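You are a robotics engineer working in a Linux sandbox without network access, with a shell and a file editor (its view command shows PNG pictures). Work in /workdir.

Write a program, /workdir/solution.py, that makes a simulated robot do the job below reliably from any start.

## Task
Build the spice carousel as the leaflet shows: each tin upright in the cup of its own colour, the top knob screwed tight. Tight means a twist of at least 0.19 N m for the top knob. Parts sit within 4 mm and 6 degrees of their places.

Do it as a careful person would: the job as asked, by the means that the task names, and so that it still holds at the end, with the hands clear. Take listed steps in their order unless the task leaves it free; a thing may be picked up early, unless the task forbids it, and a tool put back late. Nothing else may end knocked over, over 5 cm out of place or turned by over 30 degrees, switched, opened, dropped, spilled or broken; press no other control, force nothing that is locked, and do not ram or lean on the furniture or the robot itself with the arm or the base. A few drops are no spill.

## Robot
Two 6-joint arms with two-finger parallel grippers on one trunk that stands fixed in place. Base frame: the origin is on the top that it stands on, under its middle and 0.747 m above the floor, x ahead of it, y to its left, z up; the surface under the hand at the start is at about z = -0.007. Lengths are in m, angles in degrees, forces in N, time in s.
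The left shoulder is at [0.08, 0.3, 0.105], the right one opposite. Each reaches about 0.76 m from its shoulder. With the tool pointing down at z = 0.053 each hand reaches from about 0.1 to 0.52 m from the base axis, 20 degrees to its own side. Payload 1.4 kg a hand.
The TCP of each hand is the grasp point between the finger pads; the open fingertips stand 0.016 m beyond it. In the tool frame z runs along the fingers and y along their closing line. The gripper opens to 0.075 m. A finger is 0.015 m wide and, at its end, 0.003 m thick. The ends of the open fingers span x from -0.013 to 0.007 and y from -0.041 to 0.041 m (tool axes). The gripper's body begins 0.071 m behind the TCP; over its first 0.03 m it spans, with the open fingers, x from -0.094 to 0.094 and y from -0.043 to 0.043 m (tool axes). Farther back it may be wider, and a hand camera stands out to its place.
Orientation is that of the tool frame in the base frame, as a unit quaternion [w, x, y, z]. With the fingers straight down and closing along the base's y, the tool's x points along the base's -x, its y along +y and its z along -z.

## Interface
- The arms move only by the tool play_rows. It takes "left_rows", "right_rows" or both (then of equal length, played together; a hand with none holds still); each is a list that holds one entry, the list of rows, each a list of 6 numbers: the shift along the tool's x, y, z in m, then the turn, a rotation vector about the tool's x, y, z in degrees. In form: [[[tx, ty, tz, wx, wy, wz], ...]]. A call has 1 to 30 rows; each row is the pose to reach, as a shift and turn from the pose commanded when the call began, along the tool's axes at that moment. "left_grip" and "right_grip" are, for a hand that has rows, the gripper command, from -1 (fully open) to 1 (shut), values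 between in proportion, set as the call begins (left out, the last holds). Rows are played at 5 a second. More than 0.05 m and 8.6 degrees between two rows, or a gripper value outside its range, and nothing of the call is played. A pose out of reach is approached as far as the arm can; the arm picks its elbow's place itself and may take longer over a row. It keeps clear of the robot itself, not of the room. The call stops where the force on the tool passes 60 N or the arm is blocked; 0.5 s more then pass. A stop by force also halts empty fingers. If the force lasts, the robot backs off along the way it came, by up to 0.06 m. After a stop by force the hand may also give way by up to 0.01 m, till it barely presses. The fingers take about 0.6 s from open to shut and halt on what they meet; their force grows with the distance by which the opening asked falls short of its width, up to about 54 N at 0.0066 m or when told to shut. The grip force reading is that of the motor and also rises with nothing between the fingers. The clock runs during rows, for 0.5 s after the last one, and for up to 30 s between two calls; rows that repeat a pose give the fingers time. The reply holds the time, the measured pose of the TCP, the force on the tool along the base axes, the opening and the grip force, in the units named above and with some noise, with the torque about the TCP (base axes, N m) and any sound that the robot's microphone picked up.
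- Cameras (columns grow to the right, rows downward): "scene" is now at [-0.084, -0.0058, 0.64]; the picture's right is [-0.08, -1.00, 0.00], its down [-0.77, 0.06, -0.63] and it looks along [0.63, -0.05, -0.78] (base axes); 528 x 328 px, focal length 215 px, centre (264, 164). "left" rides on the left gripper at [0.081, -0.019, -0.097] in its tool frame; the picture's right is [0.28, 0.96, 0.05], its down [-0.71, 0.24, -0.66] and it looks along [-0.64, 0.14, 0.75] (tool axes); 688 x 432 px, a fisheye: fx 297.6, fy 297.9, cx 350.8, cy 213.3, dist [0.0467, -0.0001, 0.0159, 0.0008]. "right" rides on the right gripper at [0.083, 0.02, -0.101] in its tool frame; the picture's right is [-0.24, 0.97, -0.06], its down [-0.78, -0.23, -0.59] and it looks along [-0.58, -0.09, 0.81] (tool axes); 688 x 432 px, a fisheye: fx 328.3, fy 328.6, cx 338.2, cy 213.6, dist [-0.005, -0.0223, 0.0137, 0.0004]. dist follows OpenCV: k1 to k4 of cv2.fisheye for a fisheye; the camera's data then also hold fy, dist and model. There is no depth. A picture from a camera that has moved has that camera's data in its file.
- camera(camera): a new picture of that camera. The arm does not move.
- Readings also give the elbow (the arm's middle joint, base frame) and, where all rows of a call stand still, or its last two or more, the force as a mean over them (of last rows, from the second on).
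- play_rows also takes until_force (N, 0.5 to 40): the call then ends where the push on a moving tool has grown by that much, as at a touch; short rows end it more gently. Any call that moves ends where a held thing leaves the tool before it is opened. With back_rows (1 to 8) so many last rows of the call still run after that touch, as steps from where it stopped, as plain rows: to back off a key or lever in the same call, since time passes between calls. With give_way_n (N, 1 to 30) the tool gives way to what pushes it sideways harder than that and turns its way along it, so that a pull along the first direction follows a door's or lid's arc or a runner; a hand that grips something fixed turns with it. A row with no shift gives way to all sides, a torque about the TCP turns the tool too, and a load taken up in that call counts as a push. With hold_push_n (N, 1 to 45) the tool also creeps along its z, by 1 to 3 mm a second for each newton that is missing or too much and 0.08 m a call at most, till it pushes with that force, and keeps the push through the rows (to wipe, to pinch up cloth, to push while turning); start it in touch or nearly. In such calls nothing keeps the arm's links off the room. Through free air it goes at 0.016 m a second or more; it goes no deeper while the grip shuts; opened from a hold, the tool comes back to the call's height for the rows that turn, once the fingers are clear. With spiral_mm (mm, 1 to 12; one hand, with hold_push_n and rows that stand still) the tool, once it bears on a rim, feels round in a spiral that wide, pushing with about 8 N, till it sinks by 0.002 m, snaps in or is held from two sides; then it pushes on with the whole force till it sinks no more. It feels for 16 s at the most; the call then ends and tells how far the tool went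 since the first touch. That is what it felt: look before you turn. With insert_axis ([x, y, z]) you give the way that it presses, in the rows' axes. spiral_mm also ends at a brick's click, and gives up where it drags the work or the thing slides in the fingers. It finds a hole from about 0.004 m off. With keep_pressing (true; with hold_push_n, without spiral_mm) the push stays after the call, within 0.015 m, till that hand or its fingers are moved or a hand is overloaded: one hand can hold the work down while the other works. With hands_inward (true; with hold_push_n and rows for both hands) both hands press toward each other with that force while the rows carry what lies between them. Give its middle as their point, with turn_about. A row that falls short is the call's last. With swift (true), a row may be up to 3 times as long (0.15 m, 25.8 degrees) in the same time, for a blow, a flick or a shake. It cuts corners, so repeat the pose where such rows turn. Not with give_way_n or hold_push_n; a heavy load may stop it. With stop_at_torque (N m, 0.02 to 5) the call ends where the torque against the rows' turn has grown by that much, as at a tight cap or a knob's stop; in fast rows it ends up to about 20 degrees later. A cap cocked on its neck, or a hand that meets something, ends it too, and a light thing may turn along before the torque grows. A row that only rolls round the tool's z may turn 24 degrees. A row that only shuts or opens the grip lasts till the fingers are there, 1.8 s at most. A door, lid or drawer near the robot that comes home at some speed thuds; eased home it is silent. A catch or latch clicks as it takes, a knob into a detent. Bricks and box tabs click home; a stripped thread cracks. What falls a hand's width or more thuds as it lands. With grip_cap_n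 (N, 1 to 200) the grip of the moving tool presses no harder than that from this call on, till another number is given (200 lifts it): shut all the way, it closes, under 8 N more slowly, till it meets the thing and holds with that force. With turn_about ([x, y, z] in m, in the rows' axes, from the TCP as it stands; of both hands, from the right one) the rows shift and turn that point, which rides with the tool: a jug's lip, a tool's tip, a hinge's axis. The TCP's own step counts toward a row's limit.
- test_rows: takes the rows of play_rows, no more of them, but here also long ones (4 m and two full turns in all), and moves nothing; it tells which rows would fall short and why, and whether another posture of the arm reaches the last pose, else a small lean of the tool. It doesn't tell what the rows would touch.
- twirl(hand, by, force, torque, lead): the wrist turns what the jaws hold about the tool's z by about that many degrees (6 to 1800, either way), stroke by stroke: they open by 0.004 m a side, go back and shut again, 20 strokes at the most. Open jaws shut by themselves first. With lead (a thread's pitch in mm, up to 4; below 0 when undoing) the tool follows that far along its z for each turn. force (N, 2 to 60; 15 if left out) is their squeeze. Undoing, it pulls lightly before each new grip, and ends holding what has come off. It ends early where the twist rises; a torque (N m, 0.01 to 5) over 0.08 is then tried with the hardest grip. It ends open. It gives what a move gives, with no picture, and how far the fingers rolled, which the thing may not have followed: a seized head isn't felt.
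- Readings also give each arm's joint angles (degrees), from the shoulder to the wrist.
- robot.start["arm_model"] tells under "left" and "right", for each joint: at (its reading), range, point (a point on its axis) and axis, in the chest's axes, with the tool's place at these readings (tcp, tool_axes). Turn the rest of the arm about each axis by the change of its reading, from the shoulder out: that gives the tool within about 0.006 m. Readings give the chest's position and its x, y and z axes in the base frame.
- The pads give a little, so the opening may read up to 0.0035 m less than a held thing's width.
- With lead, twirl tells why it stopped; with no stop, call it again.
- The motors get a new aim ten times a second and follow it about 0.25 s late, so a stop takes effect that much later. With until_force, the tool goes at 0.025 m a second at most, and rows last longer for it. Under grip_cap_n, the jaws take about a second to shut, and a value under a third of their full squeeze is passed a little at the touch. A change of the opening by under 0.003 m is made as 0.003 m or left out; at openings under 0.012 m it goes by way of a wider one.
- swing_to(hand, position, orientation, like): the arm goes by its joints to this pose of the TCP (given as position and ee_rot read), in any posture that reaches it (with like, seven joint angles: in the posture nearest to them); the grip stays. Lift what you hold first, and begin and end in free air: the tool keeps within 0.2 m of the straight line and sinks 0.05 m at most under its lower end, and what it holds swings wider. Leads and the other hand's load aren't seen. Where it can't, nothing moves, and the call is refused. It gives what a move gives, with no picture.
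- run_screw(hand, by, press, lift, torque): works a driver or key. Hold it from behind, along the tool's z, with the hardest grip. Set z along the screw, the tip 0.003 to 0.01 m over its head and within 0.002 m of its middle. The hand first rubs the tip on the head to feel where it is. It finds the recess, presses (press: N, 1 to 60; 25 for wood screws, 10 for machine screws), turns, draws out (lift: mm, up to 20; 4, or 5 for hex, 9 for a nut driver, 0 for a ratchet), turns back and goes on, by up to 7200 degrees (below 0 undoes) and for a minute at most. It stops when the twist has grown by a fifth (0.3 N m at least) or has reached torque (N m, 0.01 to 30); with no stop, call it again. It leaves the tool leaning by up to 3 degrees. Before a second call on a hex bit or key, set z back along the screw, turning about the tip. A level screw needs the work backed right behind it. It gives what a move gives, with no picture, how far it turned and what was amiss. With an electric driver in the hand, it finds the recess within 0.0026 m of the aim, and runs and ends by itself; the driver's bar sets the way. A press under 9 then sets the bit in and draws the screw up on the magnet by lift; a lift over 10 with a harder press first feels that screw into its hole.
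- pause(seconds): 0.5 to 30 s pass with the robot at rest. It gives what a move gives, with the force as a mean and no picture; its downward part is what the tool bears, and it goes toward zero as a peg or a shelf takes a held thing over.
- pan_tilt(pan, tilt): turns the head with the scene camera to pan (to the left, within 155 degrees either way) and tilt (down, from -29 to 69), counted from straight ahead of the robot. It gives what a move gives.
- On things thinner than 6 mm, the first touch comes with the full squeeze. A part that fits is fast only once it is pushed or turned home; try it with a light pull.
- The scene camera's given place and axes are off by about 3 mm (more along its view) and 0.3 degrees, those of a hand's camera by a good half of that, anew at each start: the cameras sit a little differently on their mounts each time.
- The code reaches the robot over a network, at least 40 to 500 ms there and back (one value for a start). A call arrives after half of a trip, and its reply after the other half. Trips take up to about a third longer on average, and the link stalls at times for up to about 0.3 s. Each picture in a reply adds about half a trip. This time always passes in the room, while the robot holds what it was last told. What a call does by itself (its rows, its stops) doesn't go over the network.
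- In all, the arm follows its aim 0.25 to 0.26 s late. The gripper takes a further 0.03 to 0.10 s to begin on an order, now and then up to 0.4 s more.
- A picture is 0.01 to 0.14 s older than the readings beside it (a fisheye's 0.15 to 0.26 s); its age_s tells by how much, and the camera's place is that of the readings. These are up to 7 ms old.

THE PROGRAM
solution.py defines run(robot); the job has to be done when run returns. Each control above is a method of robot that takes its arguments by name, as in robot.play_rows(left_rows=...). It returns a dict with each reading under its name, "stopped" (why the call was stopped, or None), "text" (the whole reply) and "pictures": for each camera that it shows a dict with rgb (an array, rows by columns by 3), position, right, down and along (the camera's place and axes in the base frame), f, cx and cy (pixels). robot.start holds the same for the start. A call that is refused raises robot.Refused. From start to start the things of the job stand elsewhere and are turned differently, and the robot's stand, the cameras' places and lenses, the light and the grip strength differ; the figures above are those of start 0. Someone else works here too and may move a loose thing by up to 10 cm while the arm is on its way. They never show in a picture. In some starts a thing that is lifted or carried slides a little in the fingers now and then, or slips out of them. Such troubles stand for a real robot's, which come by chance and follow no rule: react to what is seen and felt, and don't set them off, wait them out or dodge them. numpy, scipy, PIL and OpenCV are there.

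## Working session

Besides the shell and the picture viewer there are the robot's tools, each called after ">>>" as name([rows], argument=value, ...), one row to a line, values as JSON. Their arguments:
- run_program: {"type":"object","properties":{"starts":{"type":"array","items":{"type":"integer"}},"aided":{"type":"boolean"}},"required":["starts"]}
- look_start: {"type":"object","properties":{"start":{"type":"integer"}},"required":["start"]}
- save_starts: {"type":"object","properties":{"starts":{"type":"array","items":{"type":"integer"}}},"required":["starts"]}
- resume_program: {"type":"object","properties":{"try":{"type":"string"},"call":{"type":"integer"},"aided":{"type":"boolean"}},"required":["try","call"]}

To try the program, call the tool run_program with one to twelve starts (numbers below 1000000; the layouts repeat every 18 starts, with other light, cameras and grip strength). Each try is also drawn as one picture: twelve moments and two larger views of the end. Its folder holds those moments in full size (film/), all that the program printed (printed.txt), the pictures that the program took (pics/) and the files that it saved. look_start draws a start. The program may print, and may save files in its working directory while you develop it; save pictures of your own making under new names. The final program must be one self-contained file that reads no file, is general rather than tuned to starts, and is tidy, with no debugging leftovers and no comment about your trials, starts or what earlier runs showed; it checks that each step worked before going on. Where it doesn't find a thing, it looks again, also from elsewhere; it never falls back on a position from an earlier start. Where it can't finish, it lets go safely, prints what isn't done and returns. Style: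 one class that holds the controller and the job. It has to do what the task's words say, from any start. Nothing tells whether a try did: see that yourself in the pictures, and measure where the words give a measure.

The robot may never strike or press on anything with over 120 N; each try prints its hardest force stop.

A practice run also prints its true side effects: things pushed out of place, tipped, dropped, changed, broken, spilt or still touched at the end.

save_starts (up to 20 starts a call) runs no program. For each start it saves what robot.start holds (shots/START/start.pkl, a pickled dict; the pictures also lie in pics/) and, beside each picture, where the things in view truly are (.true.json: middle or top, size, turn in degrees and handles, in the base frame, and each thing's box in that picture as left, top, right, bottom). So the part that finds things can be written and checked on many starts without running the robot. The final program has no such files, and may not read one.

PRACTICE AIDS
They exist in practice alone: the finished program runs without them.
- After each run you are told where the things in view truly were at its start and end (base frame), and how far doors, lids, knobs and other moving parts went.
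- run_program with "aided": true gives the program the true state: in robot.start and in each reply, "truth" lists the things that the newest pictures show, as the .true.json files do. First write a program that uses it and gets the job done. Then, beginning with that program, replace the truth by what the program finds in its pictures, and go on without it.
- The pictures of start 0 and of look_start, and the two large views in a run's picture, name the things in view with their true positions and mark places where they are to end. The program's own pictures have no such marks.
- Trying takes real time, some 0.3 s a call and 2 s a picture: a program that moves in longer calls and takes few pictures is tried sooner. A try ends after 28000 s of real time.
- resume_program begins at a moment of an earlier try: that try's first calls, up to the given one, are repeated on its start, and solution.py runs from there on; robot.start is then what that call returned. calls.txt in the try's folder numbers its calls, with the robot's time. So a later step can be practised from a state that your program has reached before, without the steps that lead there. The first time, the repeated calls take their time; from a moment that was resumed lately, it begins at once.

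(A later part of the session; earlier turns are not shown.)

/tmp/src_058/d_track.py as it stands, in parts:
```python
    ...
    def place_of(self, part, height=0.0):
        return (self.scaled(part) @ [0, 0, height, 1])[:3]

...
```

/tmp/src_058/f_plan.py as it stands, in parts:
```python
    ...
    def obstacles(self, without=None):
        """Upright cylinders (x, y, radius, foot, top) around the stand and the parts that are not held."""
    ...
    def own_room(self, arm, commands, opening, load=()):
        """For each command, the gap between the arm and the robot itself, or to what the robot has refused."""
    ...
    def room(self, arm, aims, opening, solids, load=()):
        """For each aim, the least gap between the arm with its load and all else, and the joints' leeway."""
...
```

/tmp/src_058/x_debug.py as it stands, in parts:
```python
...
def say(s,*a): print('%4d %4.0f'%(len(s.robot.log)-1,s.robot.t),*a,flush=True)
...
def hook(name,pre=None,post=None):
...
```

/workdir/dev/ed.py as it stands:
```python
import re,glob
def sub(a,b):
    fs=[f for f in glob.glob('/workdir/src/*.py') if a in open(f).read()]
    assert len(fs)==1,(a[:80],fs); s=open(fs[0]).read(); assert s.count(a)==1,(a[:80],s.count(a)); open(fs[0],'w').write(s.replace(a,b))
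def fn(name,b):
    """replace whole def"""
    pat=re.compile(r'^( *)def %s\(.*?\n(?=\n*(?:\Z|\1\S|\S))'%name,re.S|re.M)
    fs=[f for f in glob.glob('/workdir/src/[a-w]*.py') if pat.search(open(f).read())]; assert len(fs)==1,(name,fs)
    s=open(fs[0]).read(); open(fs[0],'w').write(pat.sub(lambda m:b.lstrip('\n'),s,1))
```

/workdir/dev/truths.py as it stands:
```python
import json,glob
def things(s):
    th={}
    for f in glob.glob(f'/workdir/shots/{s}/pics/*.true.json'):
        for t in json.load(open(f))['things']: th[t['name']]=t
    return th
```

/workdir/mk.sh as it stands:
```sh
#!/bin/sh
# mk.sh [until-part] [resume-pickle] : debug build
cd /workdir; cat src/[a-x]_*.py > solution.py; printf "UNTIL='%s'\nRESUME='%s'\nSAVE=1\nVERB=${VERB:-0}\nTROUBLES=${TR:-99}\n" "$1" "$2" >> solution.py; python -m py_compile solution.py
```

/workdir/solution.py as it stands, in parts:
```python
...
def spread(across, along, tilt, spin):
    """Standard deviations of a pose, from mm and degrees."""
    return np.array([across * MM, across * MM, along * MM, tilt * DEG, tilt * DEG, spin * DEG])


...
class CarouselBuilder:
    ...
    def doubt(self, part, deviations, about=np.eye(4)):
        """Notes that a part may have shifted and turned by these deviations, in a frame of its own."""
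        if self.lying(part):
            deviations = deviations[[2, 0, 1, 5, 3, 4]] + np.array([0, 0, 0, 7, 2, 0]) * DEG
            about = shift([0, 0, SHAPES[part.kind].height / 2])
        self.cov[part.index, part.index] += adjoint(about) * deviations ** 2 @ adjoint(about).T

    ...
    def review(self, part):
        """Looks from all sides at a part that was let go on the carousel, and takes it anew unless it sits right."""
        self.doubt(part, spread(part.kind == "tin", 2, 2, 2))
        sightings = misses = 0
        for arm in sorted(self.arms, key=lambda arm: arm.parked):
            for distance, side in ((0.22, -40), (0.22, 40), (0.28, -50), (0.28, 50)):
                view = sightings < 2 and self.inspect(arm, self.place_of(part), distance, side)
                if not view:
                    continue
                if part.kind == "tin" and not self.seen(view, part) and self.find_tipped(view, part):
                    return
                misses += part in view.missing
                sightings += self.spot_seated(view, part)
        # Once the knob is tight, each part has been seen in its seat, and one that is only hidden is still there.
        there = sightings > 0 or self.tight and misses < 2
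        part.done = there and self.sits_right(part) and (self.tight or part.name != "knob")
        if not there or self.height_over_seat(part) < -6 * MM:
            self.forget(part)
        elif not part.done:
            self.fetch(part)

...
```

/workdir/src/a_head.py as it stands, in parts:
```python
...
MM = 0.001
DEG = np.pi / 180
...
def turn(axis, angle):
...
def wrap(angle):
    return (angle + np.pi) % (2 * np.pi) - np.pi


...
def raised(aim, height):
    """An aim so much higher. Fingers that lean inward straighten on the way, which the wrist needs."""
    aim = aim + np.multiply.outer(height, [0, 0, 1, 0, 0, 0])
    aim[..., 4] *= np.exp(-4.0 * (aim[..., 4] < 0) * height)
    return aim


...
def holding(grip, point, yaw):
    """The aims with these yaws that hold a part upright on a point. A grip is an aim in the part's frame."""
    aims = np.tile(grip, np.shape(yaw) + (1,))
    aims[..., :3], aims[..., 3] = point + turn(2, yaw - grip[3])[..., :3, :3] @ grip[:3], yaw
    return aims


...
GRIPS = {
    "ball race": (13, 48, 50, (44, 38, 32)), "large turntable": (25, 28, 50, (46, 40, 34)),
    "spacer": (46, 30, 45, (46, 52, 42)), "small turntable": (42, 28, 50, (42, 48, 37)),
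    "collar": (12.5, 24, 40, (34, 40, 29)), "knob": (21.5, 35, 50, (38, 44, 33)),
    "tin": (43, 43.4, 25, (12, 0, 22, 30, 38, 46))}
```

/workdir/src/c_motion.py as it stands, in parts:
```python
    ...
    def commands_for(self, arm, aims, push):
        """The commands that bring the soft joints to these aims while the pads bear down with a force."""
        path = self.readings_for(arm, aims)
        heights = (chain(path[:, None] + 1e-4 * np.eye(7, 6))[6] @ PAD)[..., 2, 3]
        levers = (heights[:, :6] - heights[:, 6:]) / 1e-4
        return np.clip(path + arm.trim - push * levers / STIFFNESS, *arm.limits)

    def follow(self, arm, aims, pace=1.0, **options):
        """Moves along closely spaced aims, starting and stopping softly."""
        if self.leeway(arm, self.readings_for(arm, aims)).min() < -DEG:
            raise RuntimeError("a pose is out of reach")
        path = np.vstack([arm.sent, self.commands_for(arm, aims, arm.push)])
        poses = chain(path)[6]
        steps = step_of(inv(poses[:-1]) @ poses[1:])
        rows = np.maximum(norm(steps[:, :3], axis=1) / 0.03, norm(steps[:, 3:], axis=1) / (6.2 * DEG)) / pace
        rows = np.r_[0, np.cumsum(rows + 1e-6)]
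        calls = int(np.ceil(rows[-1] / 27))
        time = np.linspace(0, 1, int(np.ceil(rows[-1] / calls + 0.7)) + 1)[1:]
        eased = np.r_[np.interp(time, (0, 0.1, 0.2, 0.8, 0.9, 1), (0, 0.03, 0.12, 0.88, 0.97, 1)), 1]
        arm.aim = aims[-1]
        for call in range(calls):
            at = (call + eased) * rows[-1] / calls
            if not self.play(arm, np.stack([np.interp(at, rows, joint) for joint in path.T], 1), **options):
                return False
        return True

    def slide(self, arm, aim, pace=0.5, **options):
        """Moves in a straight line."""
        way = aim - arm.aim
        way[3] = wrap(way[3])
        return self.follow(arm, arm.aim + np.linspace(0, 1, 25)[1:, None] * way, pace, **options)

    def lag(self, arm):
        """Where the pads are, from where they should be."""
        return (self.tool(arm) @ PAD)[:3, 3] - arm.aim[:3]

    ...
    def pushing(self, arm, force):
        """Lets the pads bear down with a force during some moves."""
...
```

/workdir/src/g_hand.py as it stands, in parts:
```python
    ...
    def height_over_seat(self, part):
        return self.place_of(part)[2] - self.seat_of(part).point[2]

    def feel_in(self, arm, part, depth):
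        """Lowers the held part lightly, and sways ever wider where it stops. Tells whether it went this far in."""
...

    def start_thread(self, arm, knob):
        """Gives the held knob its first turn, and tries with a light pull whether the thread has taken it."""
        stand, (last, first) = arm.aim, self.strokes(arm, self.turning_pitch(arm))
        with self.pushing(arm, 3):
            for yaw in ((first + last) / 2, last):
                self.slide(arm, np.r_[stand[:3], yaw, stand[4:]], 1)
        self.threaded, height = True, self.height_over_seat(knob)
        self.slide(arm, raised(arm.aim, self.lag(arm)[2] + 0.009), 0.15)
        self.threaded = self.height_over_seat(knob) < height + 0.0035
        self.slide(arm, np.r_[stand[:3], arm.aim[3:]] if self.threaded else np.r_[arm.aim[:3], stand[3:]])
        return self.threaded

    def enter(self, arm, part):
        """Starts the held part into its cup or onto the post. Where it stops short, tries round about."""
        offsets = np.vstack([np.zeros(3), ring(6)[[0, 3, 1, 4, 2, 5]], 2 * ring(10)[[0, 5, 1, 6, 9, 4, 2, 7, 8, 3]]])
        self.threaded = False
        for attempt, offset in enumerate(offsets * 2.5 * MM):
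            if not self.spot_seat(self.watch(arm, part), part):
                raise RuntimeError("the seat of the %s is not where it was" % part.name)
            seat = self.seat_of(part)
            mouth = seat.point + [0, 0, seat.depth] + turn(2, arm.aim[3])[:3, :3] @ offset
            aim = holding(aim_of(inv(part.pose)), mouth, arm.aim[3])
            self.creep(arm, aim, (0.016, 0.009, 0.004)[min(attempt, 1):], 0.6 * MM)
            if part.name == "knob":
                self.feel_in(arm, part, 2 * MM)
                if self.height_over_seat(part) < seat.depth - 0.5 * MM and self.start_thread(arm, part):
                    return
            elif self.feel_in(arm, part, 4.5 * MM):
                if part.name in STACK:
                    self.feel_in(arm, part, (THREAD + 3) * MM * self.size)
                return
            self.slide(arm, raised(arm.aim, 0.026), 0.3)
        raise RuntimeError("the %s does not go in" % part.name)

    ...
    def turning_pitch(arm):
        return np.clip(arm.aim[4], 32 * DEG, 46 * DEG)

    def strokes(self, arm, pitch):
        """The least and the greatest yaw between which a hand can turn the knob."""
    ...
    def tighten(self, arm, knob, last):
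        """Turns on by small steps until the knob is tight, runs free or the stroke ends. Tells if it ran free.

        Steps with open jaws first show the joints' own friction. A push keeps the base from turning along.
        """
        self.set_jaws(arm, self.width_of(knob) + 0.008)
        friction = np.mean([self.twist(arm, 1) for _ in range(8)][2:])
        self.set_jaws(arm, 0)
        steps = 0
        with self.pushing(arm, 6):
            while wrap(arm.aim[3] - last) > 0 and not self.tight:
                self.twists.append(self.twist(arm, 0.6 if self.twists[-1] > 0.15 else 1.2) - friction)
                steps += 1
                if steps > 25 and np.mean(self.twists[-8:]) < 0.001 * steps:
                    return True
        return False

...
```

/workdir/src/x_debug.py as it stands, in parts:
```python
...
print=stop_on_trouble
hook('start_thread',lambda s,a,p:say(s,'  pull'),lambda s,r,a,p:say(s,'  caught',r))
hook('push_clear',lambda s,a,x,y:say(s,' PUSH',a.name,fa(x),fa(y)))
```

```bash
cd /workdir && cp /tmp/src_058/a_head.py /tmp/src_058/c_motion.py src/ && cd dev && python - <<'E'
from ed import *
sub('''        steps = 0
        with self.pushing(arm, 6):
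''','''        steps, arm.push = 0, 6
        try:
''')
sub('''                    return True
        return False

    def screw''','''                    return True
        finally:
            arm.push = 0
            self.slide(arm, arm.aim)
        return False

    def screw''')
fn('start_thread','''    def start_thread(self, arm, knob, rock):
        """Gives the held knob its first turn, and tries with a light pull whether the thread has taken it.

        The thread takes only an upright knob. In case it sits askew in the hand, it is rocked about its foot.
        """
        stand, (last, first) = arm.aim, self.strokes(arm, self.turning_pitch(arm))
        share = np.linspace(0, 1, 25)
        tilts = rock * np.c_[np.sin(2 * np.pi * share), np.sin(4 * np.pi * share) / 2]
        for yaw in ((first + last) / 2, last):
            yaws = arm.aim[3] + share * wrap(yaw - arm.aim[3])
            aside = (turn(2, yaws)[:, :3, :2] @ tilts[..., None])[..., 0] * GRIPS["knob"][0] * MM
            self.weave(arm, knob, np.c_[stand[:3] - aside, yaws, stand[4:] + tilts])
        self.threaded, height = True, self.height_over_seat(knob)
        self.slide(arm, raised(arm.aim, self.lag(arm)[2] + 0.009), 0.15)
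        self.threaded = self.height_over_seat(knob) < height + 0.0035
        self.slide(arm, np.r_[stand[:3], arm.aim[3:]] if self.threaded else np.r_[arm.aim[:3], stand[3:]])
        return self.threaded
''')
sub('''                self.feel_in(arm, part, 2 * MM)
                if self.height_over_seat(part) < seat.depth - 0.5 * MM and self.start_thread(arm, part):
''','''                self.feel_in(arm, part, 2 * MM)
                rock = min(4 * attempt, 9) * DEG
                if self.height_over_seat(part) < seat.depth - 0.5 * MM and self.start_thread(arm, part, rock):
''')
fn('wiggle','''    def weave(self, arm, part, aims):
        """Moves the held part along those of these aims for which there is room."""
        gaps, leeway = self.room(arm, aims, arm.opening, self.obstacles(part))
        aims = aims[(gaps >= min(gaps[-1] - 0.002, 0.003)) & (leeway >= min(leeway[-1], 0))]
        gaps = self.own_room(arm, self.commands_for(arm, aims, arm.push), arm.opening)
        self.follow(arm, aims[gaps >= min(np.percentile(gaps, 60), 0.002)])

    def wiggle(self, arm, part, sink, sway):
        """Twists the held part to and fro about its axis, while it sinks and sways to all sides in a star."""
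        phase = np.linspace(0, 2 * np.pi, 49)
        axis = self.place_of(part)
        star = turn(2, phase / 2 + self.random.uniform(0, 2 * np.pi))[:, :3, 0] * np.sin(3 * phase)[:, None]
        points = axis + sway * star - np.outer(np.minimum(phase / 4, 1), [0, 0, sink])
        yaws = arm.aim[3] + 18 * DEG * np.sin(2 * phase)
        self.weave(arm, part, holding(arm.aim - np.r_[axis, 0, 0, 0], points, yaws))
''')
sub("hook('start_thread',lambda s,a,p:say(s,'  pull'),lambda s,r,a,p:","hook('start_thread',lambda s,a,p,k:say(s,'  pull',round(k/DEG)),lambda s,r,a,p,k:")
E
cd .. && diff -r /tmp/src_058 src | head -90; awk 'length>120' src/[a-w]*; TR=2 sh mk.sh '' /workdir/runs/058_start308/st0723.pkl
```

```text
diff -r /tmp/src_058/g_hand.py src/g_hand.py
170c170
<         height = self.seat_of(part).depth - depth
---
>         middle, height = arm.aim[:2], self.seat_of(part).depth - depth
173a174,175
>                 # A soft arm that bears on something also gives way to the side.
>                 arm.aim = np.r_[middle - np.clip(self.lag(arm)[:2], -4 * MM, 4 * MM) * (sway > 3), arm.aim[2:]]
174a177
>         arm.aim = np.r_[middle, arm.aim[2:]]
177,178c180,184
<     def start_thread(self, arm, knob):
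<         """Gives the held knob its first turn, and tries with a light pull whether the thread has taken it."""
---
>     def start_thread(self, arm, knob, rock):
>         """Gives the held knob its first turn, and tries with a light pull whether the thread has taken it.
> 
>         The thread takes only an upright knob. In case it sits askew in the hand, it is rocked about its foot.
>         """
179a186,187
>         share = np.linspace(0, 1, 25)
>         tilts = rock * np.c_[np.sin(2 * np.pi * share), np.sin(4 * np.pi * share) / 2]
181c189,191
<             self.slide(arm, np.r_[stand[:3], yaw, stand[4:]], 1)
---
>             yaws = arm.aim[3] + share * wrap(yaw - arm.aim[3])
>             aside = (turn(2, yaws)[:, :3, :2] @ tilts[..., None])[..., 0] * GRIPS["knob"][0] * MM
>             self.weave(arm, knob, np.c_[stand[:3] - aside, yaws, stand[4:] + tilts])
201c211,212
<                 if self.height_over_seat(part) < seat.depth - 0.5 * MM and self.start_thread(arm, part):
---
>                 rock = min(4 * attempt, 9) * DEG
>                 if self.height_over_seat(part) < seat.depth - 0.5 * MM and self.start_thread(arm, part, rock):
209a221,227
>     def weave(self, arm, part, aims):
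>         """Moves the held part along those of these aims for which there is room."""
>         gaps, leeway = self.room(arm, aims, arm.opening, self.obstacles(part))
>         aims = aims[(gaps >= min(gaps[-1] - 0.002, 0.003)) & (leeway >= min(leeway[-1], 0))]
>         gaps = self.own_room(arm, self.commands_for(arm, aims, arm.push), arm.opening)
>         self.follow(arm, aims[gaps >= min(np.percentile(gaps, 60), 0.002)])
> 
216,220c234,235
<         aims = holding(arm.aim - np.r_[axis, 0, 0, 0], points, arm.aim[3] + 18 * DEG * np.sin(2 * phase))
<         gaps, leeway = self.room(arm, aims, arm.opening, self.obstacles(part))
<         aims = aims[(gaps >= min(gaps[-1] - 0.002, 0.003)) & (leeway >= min(leeway[-1], 0))]
<         gaps = self.own_room(arm, self.commands_for(arm, aims, arm.push), arm.opening)
<         self.follow(arm, aims[gaps >= min(np.percentile(gaps, 60), 0.002)])
---
>         yaws = arm.aim[3] + 18 * DEG * np.sin(2 * phase)
>         self.weave(arm, part, holding(arm.aim - np.r_[axis, 0, 0, 0], points, yaws))
diff -r /tmp/src_058/x_debug.py src/x_debug.py
97c97
< hook('start_thread',lambda s,a,p:say(s,'  pull'),lambda s,r,a,p:say(s,'  caught',r))
---
> hook('start_thread',lambda s,a,p,k:say(s,'  pull',round(k/DEG)),lambda s,r,a,p,k:say(s,'  caught',r))
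```

>>> resume_program(try="058_start308", call=723, aided=true)

```text
start 308: the program ran to its end; ended at 1735 s after 184 calls; force stops 0; side effects: none; picture: runs/060_start308/film.png
truly, at the start (base frame, m): carousel base middle [0.326, 0.165, 0.096], turned -75.0 degrees; ball race middle [0.139, 0.358, -0.001], turned 84.0 degrees; paprika tin middle [0.389, -0.085, 0.02], turned 47.0 degrees; turmeric tin middle [0.396, 0.051, 0.02], turned 82.0 degrees; oregano tin middle [0.313, 0.002, 0.02], turned 18.0 degrees; cinnamon tin middle [0.306, -0.358, 0.02], turned -129.0 degrees; poppy tin middle [0.222, -0.049, 0.02], turned -39.0 degrees; garlic tin middle [0.555, -0.15, 0.02], turned 161.0 degrees; large turntable middle [0.303, 0.607, 0.011], turned -172.0 degrees; cumin tin middle [0.111, 0.01, 0.02], turned -36.0 degrees; sumac tin middle [0.25, -0.117, 0.02], turned 59.0 degrees; pepper tin middle [0.11, -0.151, 0.02], turned 19.0 degrees; ginger tin middle [0.474, -0.262, 0.02], turned -118.0 degrees; small turntable middle [0.405, 0.362, 0.021], turned -77.0 degrees; spacer column middle [0.457, -0.192, 0.021], turned -61.0 degrees; brass collar middle [0.464, -0.07, -0.001], turned -91.0 degrees
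truly, at the end (base frame, m): paprika tin middle [0.268, 0.212, 0.057], turned 134.0 degrees; turmeric tin middle [0.257, 0.138, 0.057], turned 70.0 degrees; oregano tin middle [0.317, 0.091, 0.057], turned 57.0 degrees; large turntable middle [0.328, 0.166, 0.041], turned 112.0 degrees; cumin tin middle [0.345, 0.116, 0.15], turned 24.0 degrees; sumac tin middle [0.378, 0.182, 0.15], turned 148.0 degrees; pepper tin middle [0.312, 0.214, 0.15], turned 58.0 degrees; ginger tin middle [0.28, 0.149, 0.15], turned -99.0 degrees; small turntable middle [0.328, 0.165, 0.144], turned -117.0 degrees; brass collar middle [0.328, 0.166, 0.179], turned -84.0 degrees; top knob middle [0.328, 0.166, 0.205], turned 87.0 degrees
```

```bash
cd /workdir; cut -c1-200 runs/060_start308/out.txt | grep -v -E "together|wiggle" | head -50; tail -3 runs/060_start308/out.txt; TR=2 sh mk.sh '' /workdir/runs/058_start194/st0760.pkl
```

```text
   0    0 STEP knob size 1.005 cpu 0
   0    0  insert left knob (330 164 213)(-30 38 -0)
   4 1363   spot knob 0.73 #2 E(3.8 -3.2 0.6)t0 (-3 -0 19)(0 39 0)
   7 1367   creep 3 lag (0.2 0.1 0.7) TRUE(-2.0 2.0)t2
   7 1367    h (16.8) depth (-4.7) lag (0.2 0.1 0.7) F [0.2, 0.8, -0.2] (326 167 222)t2 (328 165 96)t0
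   8 1368    h (11.2) depth (0.9) lag (0.8 -0.2 6.1) F [-0.7, -0.2, 1.6] (327 167 217)t3 (328 165 96)t0
   9 1374    h (8.0) depth (4.1) lag (1.0 -1.3 2.9) F [0.7, 0.2, 1.2] (327 166 213)t4 (328 165 96)t0
   9 1374   pull 0
  11 1378    h (7.7) depth (4.3) lag (2.1 0.3 2.7) F [-1.0, 0.3, 0.0] (328 166 213)t4 (328 165 96)t0
  12 1380    h (15.8) depth (-3.8) lag (1.0 1.2 -0.9) F [-0.7, 0.4, -0.5] (326 166 221)t3 (328 165 96)t0
  13 1384   caught False
  15 1386   spot knob 0.66 #3 E(4.2 -3.4 0.7)t4 (-3 -0 19)(-0 40 1)
  17 1389   creep 2 lag (-0.4 -0.1 -0.4) TRUE(0.0 0.0)t4
  17 1389    h (15.7) depth (-3.6) lag (-0.4 -0.1 -0.4) F [0.8, 0.4, -0.7] (328 165 221)t4 (328 165 96)t0
  18 1391    h (11.4) depth (0.6) lag (0.6 -1.0 6.3) F [0.4, 0.4, 2.6] (329 164 217)t5 (328 165 96)t0
  19 1396    h (11.9) depth (0.1) lag (3.5 -1.6 6.8) F [0.4, 0.1, 2.1] (332 164 218)t6 (328 165 96)t0
  20 1402    h (8.3) depth (3.7) lag (2.1 -0.9 3.2) F [0.2, 0.6, 0.3] (327 166 214)t6 (328 165 96)t0
  20 1402   pull 4
  22 1407    h (6.5) depth (5.6) lag (2.0 1.5 1.4) F [0.5, -0.8, 0.5] (328 165 212)t0 (328 165 96)t0
  23 1409    h (6.9) depth (5.2) lag (2.2 1.7 -8.5) F [-2.2, -1.8, -6.9] (328 165 212)t0 (328 165 96)t0
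  24 1410   caught True
  26 1412    h (2.4) depth (9.7) lag (0.0 0.4 -0.7) F [0.4, 0.1, 0.7] (328 165 212)t0 (328 165 96)t0
!! STOP stopped in row 4 (left hand): the torque grew by the amount asked; the commanded pose is now the measured one
-0.02 0.02 0.03 0.03 0.02 0.03 0.03 -0.01 0.1 0.06 0.13 0.13 0.32 0.29 0.49  162 1692 STEP knob size 1.005 cpu 7
 162 1692  review knob
 162 1692  inspect left (331 163 194)
 166 1695   find left unknown []
 166 1695   base  size 1.005
 166 1695   spot knob 0.74 #25 E(3.4 -3.6 0.2)t0 off(0.5 0.2 -1.1)5.0
 166 1695  inspect left (330 164 192)
 170 1700   base  size 1.005
 170 1700   spot knob 0.66 #27 E(2.9 -3.1 0.2)t0 off(0.5 0.3 -1.1)2.9
 173 1710  audit ['sumac']
 173 1710 STEP sumac size 1.005 cpu 8
 173 1710  review sumac
 173 1710  inspect left (378 179 129)
 173 1710   base  size 1.005
 173 1710  inspect left (378 179 129)
 173 1710   base  size 1.005
 173 1710  inspect left (378 179 129)
 178 1720   base  size 1.005
 178 1720   spot sumac 0.79 #30 E(1.0 -2.1 2.1)t0 off(-0.1 0.7 0.0)0.6
 178 1720  inspect left (379 180 129)
 182 1725   base  size 1.005
 182 1725   spot sumac 0.61 #32 E(1.9 -2.9 2.0)t0 off(0.9 0.0 -0.0)0.7
The carousel is built. The knob was tightened with 0.47 N m.
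END real 875 sim 1734 cpu 9
 182 1725   spot sumac 0.61 #32 E(1.9 -2.9 2.0)t0 off(0.9 0.0 -0.0)0.7
The carousel is built. The knob was tightened with 0.47 N m.
END real 875 sim 1734 cpu 9
```

>>> resume_program(try="058_start194", call=760, aided=true)

```text
start 194: the program ran to its end; ended at 1649 s after 183 calls; force stops 0; side effects: none; picture: runs/061_start194/film.png
truly, at the start (base frame, m): carousel base middle [0.276, 0.157, 0.102], turned -77.0 degrees; ball race middle [0.095, 0.171, 0.003], turned 152.0 degrees; paprika tin middle [0.446, 0.124, 0.025], turned -160.0 degrees; turmeric tin middle [0.221, -0.074, 0.025], turned -44.0 degrees; oregano tin middle [0.284, -0.188, 0.025], turned -102.0 degrees; cinnamon tin middle [0.097, 0.082, 0.025], turned 71.0 degrees; poppy tin middle [0.424, -0.172, 0.025], turned 160.0 degrees; garlic tin middle [0.218, 0.05, 0.025], turned -54.0 degrees; large turntable middle [0.225, 0.494, 0.015], turned 15.0 degrees; cumin tin middle [0.337, -0.049, 0.025], turned 176.0 degrees; sumac tin middle [0.396, 0.246, 0.025], turned -96.0 degrees; pepper tin middle [0.452, 0.054, 0.025], turned 171.0 degrees; ginger tin middle [0.456, -0.033, 0.025], turned 4.0 degrees; small turntable middle [0.439, 0.417, 0.026], turned 99.0 degrees; spacer column middle [0.26, 0.294, 0.026], turned -38.0 degrees; brass collar middle [0.4, 0.108, 0.003], turned -166.0 degrees
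truly, at the end (base frame, m): oregano tin middle [0.245, 0.227, 0.062], turned -2.0 degrees; cinnamon tin middle [0.199, 0.166, 0.062], turned 50.0 degrees; poppy tin middle [0.23, 0.094, 0.062], turned -150.0 degrees; garlic tin middle [0.307, 0.086, 0.062], turned 77.0 degrees; large turntable middle [0.276, 0.156, 0.046], turned -37.0 degrees; cumin tin middle [0.277, 0.21, 0.157], turned 158.0 degrees; sumac tin middle [0.224, 0.158, 0.157], turned -114.0 degrees; pepper tin middle [0.275, 0.105, 0.157], turned 113.0 degrees; ginger tin middle [0.33, 0.156, 0.157], turned 34.0 degrees; small turntable middle [0.277, 0.157, 0.151], turned 44.0 degrees; brass collar middle [0.276, 0.157, 0.186], turned 113.0 degrees; top knob middle [0.276, 0.157, 0.213], turned -46.0 degrees
```

```bash
cd /workdir; cut -c1-200 runs/061_start194/out.txt | grep -v -E "together|wiggle" | head -50; tail -3 runs/061_start194/out.txt; grep -A12 "review knob" runs/05[48]_*/out.txt | grep "spot knob" | sed 's/.*start//; s/.out.txt-.*spot knob//' | cut -c1-90
```

```text
   0    0 STEP knob size 1.023 cpu 1
   0    0  insert left knob (276 156 218)(-30 38 0)
   4 1322   spot knob 0.69 #2 E(0.1 0.6 -2.2)t0 (-1 -0 21)(-0 40 1)
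   7 1326   creep 3 lag (0.4 0.3 -0.5) TRUE(1.0 1.0)t3
   7 1326    h (15.8) depth (-3.5) lag (0.4 0.3 -0.5) F [0.3, -0.7, 0.9] (277 158 228)t3 (276 157 102)t0
   8 1327    h (12.0) depth (0.2) lag (0.5 -0.0 6.7) F [-1.2, -0.3, 2.5] (277 157 225)t4 (276 157 102)t0
   9 1333    h (12.5) depth (-0.2) lag (3.0 -3.1 7.2) F [-0.5, 0.4, 0.1] (280 155 225)t5 (276 157 102)t0
  10 1339    h (7.3) depth (5.0) lag (1.4 -3.4 2.0) F [-0.4, 0.6, -1.4] (275 157 220)t5 (276 157 102)t0
  10 1339   pull 0
  12 1342    h (6.6) depth (5.6) lag (-0.8 -0.5 1.4) F [-0.8, 2.4, 2.4] (276 157 219)t0 (276 157 102)t0
  13 1344    h (7.3) depth (5.0) lag (-0.5 -0.1 -8.4) F [-1.8, -0.5, -5.7] (276 157 219)t0 (276 157 102)t0
  14 1345   caught True
  16 1347    h (5.4) depth (6.9) lag (-0.3 -0.6 2.1) F [0.6, -0.1, 0.7] (276 157 219)t0 (276 157 102)t0
!! STOP stopped in row 8 (left hand): the torque grew by the amount asked; the commanded pose is now the measured one
0.01 0.02 0.0 -0.01 0.02 0.04 0.03 0.0 0.11 0.18 0.13 0.13 0.15 0.21 0.16 0.2 0.2 0.22 0.23 0.23 0.22 0.21 0.24 0.26 0.26 0.3 0.27 0.25 0.25 0.28 0.22 0.25 0.16 0.24 0.23 0.32 0.38 0.45  172 1630 STEP
 172 1630  review knob
 172 1630  inspect left (275 157 197)
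 176 1634   find left unknown []
 176 1634   base E(-1.0 -0.5 -1.1)t0 size 1.022
 176 1634   spot knob 0.77 #23 E(-0.8 -0.4 -2.1)t0 off(-0.2 0.6 0.8)2.4
 176 1634  inspect left (275 157 198)
 180 1639   base  size 1.022
 180 1639   spot knob 0.52 #25 E(-0.7 -0.5 -2.6)t0 off(-0.2 0.6 0.3)3.4
 183 1649  audit []
The carousel is built. The knob was tightened with 0.44 N m.
END real 1013 sim 1649 cpu 8
 183 1649  audit []
The carousel is built. The knob was tightened with 0.44 N m.
END real 1013 sim 1649 cpu 8
148 0.82 #174 E(-1.5 -1.5 -0.4)t0 off(-0.1 0.0 -0.2)2.3
148 0.70 #176 E(-1.8 -1.3 -1.0)t0 off(-0.1 0.0 -0.8)1.5
163 0.84 #181 E(1.1 1.5 0.9)t0 off(0.1 -0.0 -0.3)2.3
163 0.69 #183 E(1.1 1.7 1.0)t0 off(0.1 -0.0 -0.3)2.5
164 0.72 #173 E(-1.7 0.2 2.7)t0 off(-0.0 -0.0 0.6)0.2
164 0.67 #175 E(-1.9 0.0 3.0)t0 off(-0.0 -0.0 0.9)0.4
178 0.75 #177 E(-1.2 0.7 2.7)t0 off(-0.2 0.4 0.2)2.2
178 0.66 #179 E(-0.9 1.3 2.4)t0 off(-0.2 0.4 -0.1)1.9
180 0.76 #153 E(-3.1 -4.0 0.5)t0 off(0.0 -0.2 9.8)0.4
180 0.61 #155 E(-2.7 -4.7 0.3)t0 off(-0.1 -0.2 9.6)2.1
180 0.63 #157 E(-2.6 -4.5 0.2)t0 off(-0.0 -0.3 9.6)1.8
180 0.69 #160 E(-2.8 -4.7 -0.2)t4 (-1 -0 25)(0 46 0)
180 0.64 #187 E(-3.4 -3.9 -1.4)t0 off(0.5 0.3 -1.0)2.9
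180 0.74 #189 E(-3.3 -4.3 -0.7)t0 off(0.4 0.3 -0.3)2.6
186 0.20 #286 E(-111.8 -58.0 189.9)t69 off(0.0 0.0 0.0)0.0
186 0.24 #288  off(0.0 0.0 0.0)0.0
186 0.54 #359 E(-116.3 -59.5 166.9)t69 off(-4.1 -2.5 -23.1)3.7
186 0.10 #361  off(-4.0 -2.4 -23.2)3.7
187 0.75 #159 E(5.8 1.4 0.1)t0 off(0.1 0.1 0.6)0.8
187 0.65 #161 E(5.9 1.4 -0.7)t0 off(0.1 0.1 -0.3)0.9
188 0.71 #176 E(4.8 -0.6 -2.2)t0 off(0.2 0.5 -0.3)2.4
188 0.60 #178 E(4.6 -0.8 -2.8)t0 off(0.2 0.5 -0.9)2.7
189 0.58 #156 E(1.3 3.7 -1.6)t0 off(-0.0 0.3 -1.5)1.5
189 0.50 #158 E(1.1 3.5 -1.4)t0 off(-0.0 0.3 -1.3)2.3
190 0.74 #184 E(-1.2 1.9 2.3)t0 off(0.1 -0.3 1.1)0.7
190 0.69 #186 E(-1.1 1.8 2.3)t0 off(0.1 -0.2 1.2)1.0
191 0.67 #160 E(-1.5 -5.2 3.5)t0 off(0.2 -0.1 0.1)2.3
191 0.72 #162 E(-1.6 -5.0 3.8)t0 off(0.2 -0.1 0.3)1.2
192 0.65 #165 E(-1.5 -0.8 -2.8)t0 off(-0.3 0.0 -1.1)3.3
192 0.65 #167 E(-1.6 -1.4 -2.8)t0 off(-0.3 0.0 -1.2)1.7
193 0.68 #140  off(0.1 0.2 0.0)2.2
193 0.59 #142  off(0.1 0.2 -0.4)2.1
194 0.78 #213  off(0.3 0.6 0.9)0.6
194 0.45 #215  off(0.3 0.6 1.0)0.3
195 0.70 #160  off(-0.4 -0.2 -0.2)3.0
195 0.70 #162  off(-0.4 -0.2 -0.2)3.6
196 0.74 #137  off(-0.4 -0.2 -0.5)3.0
196 0.65 #139  off(-0.4 -0.2 -1.1)1.3
197 0.52 #161  off(0.1 0.0 -1.5)2.9
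197 0.74 #163  off(0.7 -0.5 -0.4)4.2
198 0.65 #179  off(-0.0 0.4 0.6)1.2
198 0.63 #181  off(-0.0 0.4 0.3)1.6
199 0.59 #178  off(0.2 0.1 -0.6)4.1
199 0.60 #180  off(0.2 0.1 -0.5)2.7
308 0.73 #243  off(0.6 0.7 -0.6)5.3
308 0.71 #245  off(0.7 0.7 -0.7)3.2
309 0.70 #152  off(-0.0 -0.0 -0.1)1.7
309 0.78 #154  off(-0.0 -0.1 0.3)0.7
310 0.76 #165  off(-0.2 -0.5 0.0)0.6
310 0.65 #167  off(-0.2 -0.5 -0.0)1.0
311 0.69 #168  off(-0.1 -0.3 0.7)0.8
311 0.67 #170  off(-0.1 -0.2 0.7)0.2
312 0.84 #213  off(-0.1 0.0 0.4)0.6
312 0.55 #215  off(0.7 0.0 -1.4)6.0
312 0.75 #217  off(-0.6 -0.0 -1.0)4.1
312 0.81 #221  off(-0.1 0.1 0.4)0.5
312 0.57 #223  off(-0.1 0.1 0.4)0.9
```

```bash
cd /workdir/dev && python - <<'E'
from ed import *
sub('''self.doubt(part, spread(part.kind == "tin", 2, 2, 2))''','''self.doubt(part, spread(part.kind == "tin", 2, 0.8 if part.name == "knob" else 2, 2))''')
E
cd .. && cat src/[a-w]_*.py > solution.py && python -m py_compile solution.py && awk 'length>120' solution.py; wc solution.py; grep -nE "print\(|open\(|pickle|truth|import " solution.py; cd dev; (OMP_NUM_THREADS=1 timeout 550 python mock.py 5 1 0 3 6 > /tmp/m1.txt 2>&1 & OMP_NUM_THREADS=1 timeout 550 python mock.py 6 1 9 12 15 > /tmp/m2.txt 2>&1; wait); cut -c1-200 /tmp/m1.txt /tmp/m2.txt | tail -20
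```

```text
  2028  13136 108450 solution.py
8:import re
9:from types import SimpleNamespace
11:import cv2
12:import numpy as np
13:from numpy.linalg import inv, norm
14:from scipy import ndimage
15:from scipy.linalg import block_diag
16:from scipy.optimize import linear_sum_assignment
17:from scipy.spatial.transform import Rotation
1989:            print("Trying again:", trouble)
2022:            print("Not done:", ", ".join(left))
2024:            print("The carousel is built. The knob was tightened with %.2f N m." % max(self.twists))
0 [35. 23.] 14s sim 820 400 balL32>55:0 smaL12* larL46>56:0 papL12 cinL22 turL12 popL22 oreR38 garL38 spaL46>46:0 smaL42>42:0 cumL22 pepL30 sumL38 ginL46 colL34 knoL38 ['~~~~~~~~~~~~~~~~~^^^^^^^^^^^^^
3 [23.  8.] 13s sim 909 412 balR44>56:0 sumR12* larL46>55:0 papR22 cinR22 turR30 popR12 oreL12 garR12 spaR46>46:0 smaL42>42:0 cumR38 pepR38 sumR30 ginR22 colR34 knoL38 ['~~~~~~~~~~~~~~~~~^^^^^^^^^^^^^
6 [23. 18.] 12s sim 877 410 balL32>55:0 cumL12* larL46>55:0 papL12 cinL12 turL38 popL38 oreL22 garR46 spaR46>46:0 smaL42>42:0 cumR46 pepR30 sumL38 ginL30 colL34 knoL44 ['~~~~~~~~~~~~~~~~~^^^^^^^^^^^^^
9 [23. 27.] 20s sim 1075 471 balL32>55:11 larL46>55:0 papL12 cinL12 turR38 popL38 oreL22 garR12* garL46 spaL46>50:0 smaL48>48:0 cumL38 pepL30 sumR46 ginL30 colR30* colL40 knoR12* knoL44 ['~~~~~~~~~~~~
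12 [33. 14.] 15s sim 886 412 balR44>55:0 cumL12* larL46>56:0 papL22 cinL30 turR46 popR22 oreL22 garL12 spaL46>46:0 smaL42>42:0 cumL22 pepL22 sumL30 ginR30 colL40 knoL38 ['~~~~~~~~~~~~~~~~~^^^^^^^^^^^^
15 [28. 37.] 12s sim 785 377 balL44>55:0 larL46>56:0 papL12 cinL12 turL12 popL12 oreL30 garL22 spaL46>46:0 smaL42>42:0 cumL46 pepL46 sumL46 ginL38 colL34 knoL38 ['~~~~~~~~~~~~~~~~~^^^^^^^^^^^^^^^^^', 
```

```bash
cd /workdir/dev && head -1 /tmp/m1.txt | cut -c150-600; grep -n "start_thread" mock.py
```

```text
nL46 colL34 knoL38 ['~~~~~~~~~~~~~~~~~^^^^^^^^^^^^^^^^^', 'TypeError: M.start_thread() takes 3 positional arguments but 4 were given']
31:    def start_thread(s,a,k):
32:        z=a.aim[2]; super().start_thread(a,k); s.slide(a,raised(a.aim,z-a.aim[2])); s.threaded=True; return True
```

```bash
cd /workdir/dev && sed -i 's/def start_thread(s,a,k):/def start_thread(s,a,k,r):/; s/super().start_thread(a,k);/super().start_thread(a,k,9*DEG);/' mock.py && (OMP_NUM_THREADS=1 timeout 550 python mock.py 5 1 0 1 2 3 4 5 6 7 8 > /tmp/m1.txt 2>&1 & OMP_NUM_THREADS=1 timeout 550 python mock.py 6 1 9 10 11 12 13 14 15 16 17 > /tmp/m2.txt 2>&1; wait); cat /tmp/m1.txt /tmp/m2.txt | sed 's/bal.*col/.. col/' | cut -c1-200
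```

```text
0 [35. 23.] 14s sim 1128 525 .. colL34 knoL38 ['The knob was tightened with 0.50 N m.']
1 [26. 23.] 16s sim 1347 601 .. colL34 knoR12* knoL44 ['The knob was tightened with 0.50 N m.']
2 [36. 19.] 18s sim 1268 568 .. colL34 knoL38 ['The knob was tightened with 0.50 N m.']
3 [23.  8.] 13s sim 1220 537 .. colR34 knoL38 ['The knob was tightened with 0.50 N m.']
4 [30. 17.] 14s sim 1271 557 .. colL34 knoL38 ['The knob was tightened with 0.50 N m.']
5 [11.  9.] 16s sim 1250 548 .. colR34 knoR38 ['The knob was tightened with 0.50 N m.']
6 [23. 18.] 12s sim 1155 535 .. colL34 knoL44 ['The knob was tightened with 0.50 N m.']
7 [19. 15.] 15s sim 1238 550 .. colR34 knoR38 ['The knob was tightened with 0.50 N m.']
8 [29. 16.] 19s sim 1151 525 .. colL34 knoL38 ['The knob was tightened with 0.50 N m.']
9 [23. 27.] 19s sim 1315 596 .. colL40 knoR12* knoL44 ['The knob was tightened with 0.50 N m.']
10 [20. -7.] 14s sim 1216 539 .. colR34 knoL38 ['The knob was tightened with 0.50 N m.']
11 [23.  4.] 14s sim 1204 534 .. colR34 knoL44 ['The knob was tightened with 0.50 N m.']
12 [33. 14.] 14s sim 1195 537 .. colL40 knoL38 ['The knob was tightened with 0.50 N m.']
13 [36. 15.] 13s sim 1057 495 .. colL34 knoL38 ["@ pepper ['fetch'] [[-19.0, 343.0, 203.0, 49.0, 30.0, 0.0]] [-19. 343. 203.  49.  30.   0.]", 'no hand can reach the pepper', ' The knob was tightened 
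14 [32. 16.] 18s sim 1325 599 .. colL34 knoR12* knoL44 ['The knob was tightened with 0.50 N m.']
15 [28. 37.] 13s sim 1071 501 .. colL34 knoL38 ['The knob was tightened with 0.50 N m.']
16 [35. 25.] 13s sim 1227 559 .. colL34 knoR22* knoL44 ['The knob was tightened with 0.50 N m.']
17 [21. 20.] 25s sim 1294 588 .. colL40 knoR12* knoL44 ['The knob was tightened with 0.50 N m.']
```

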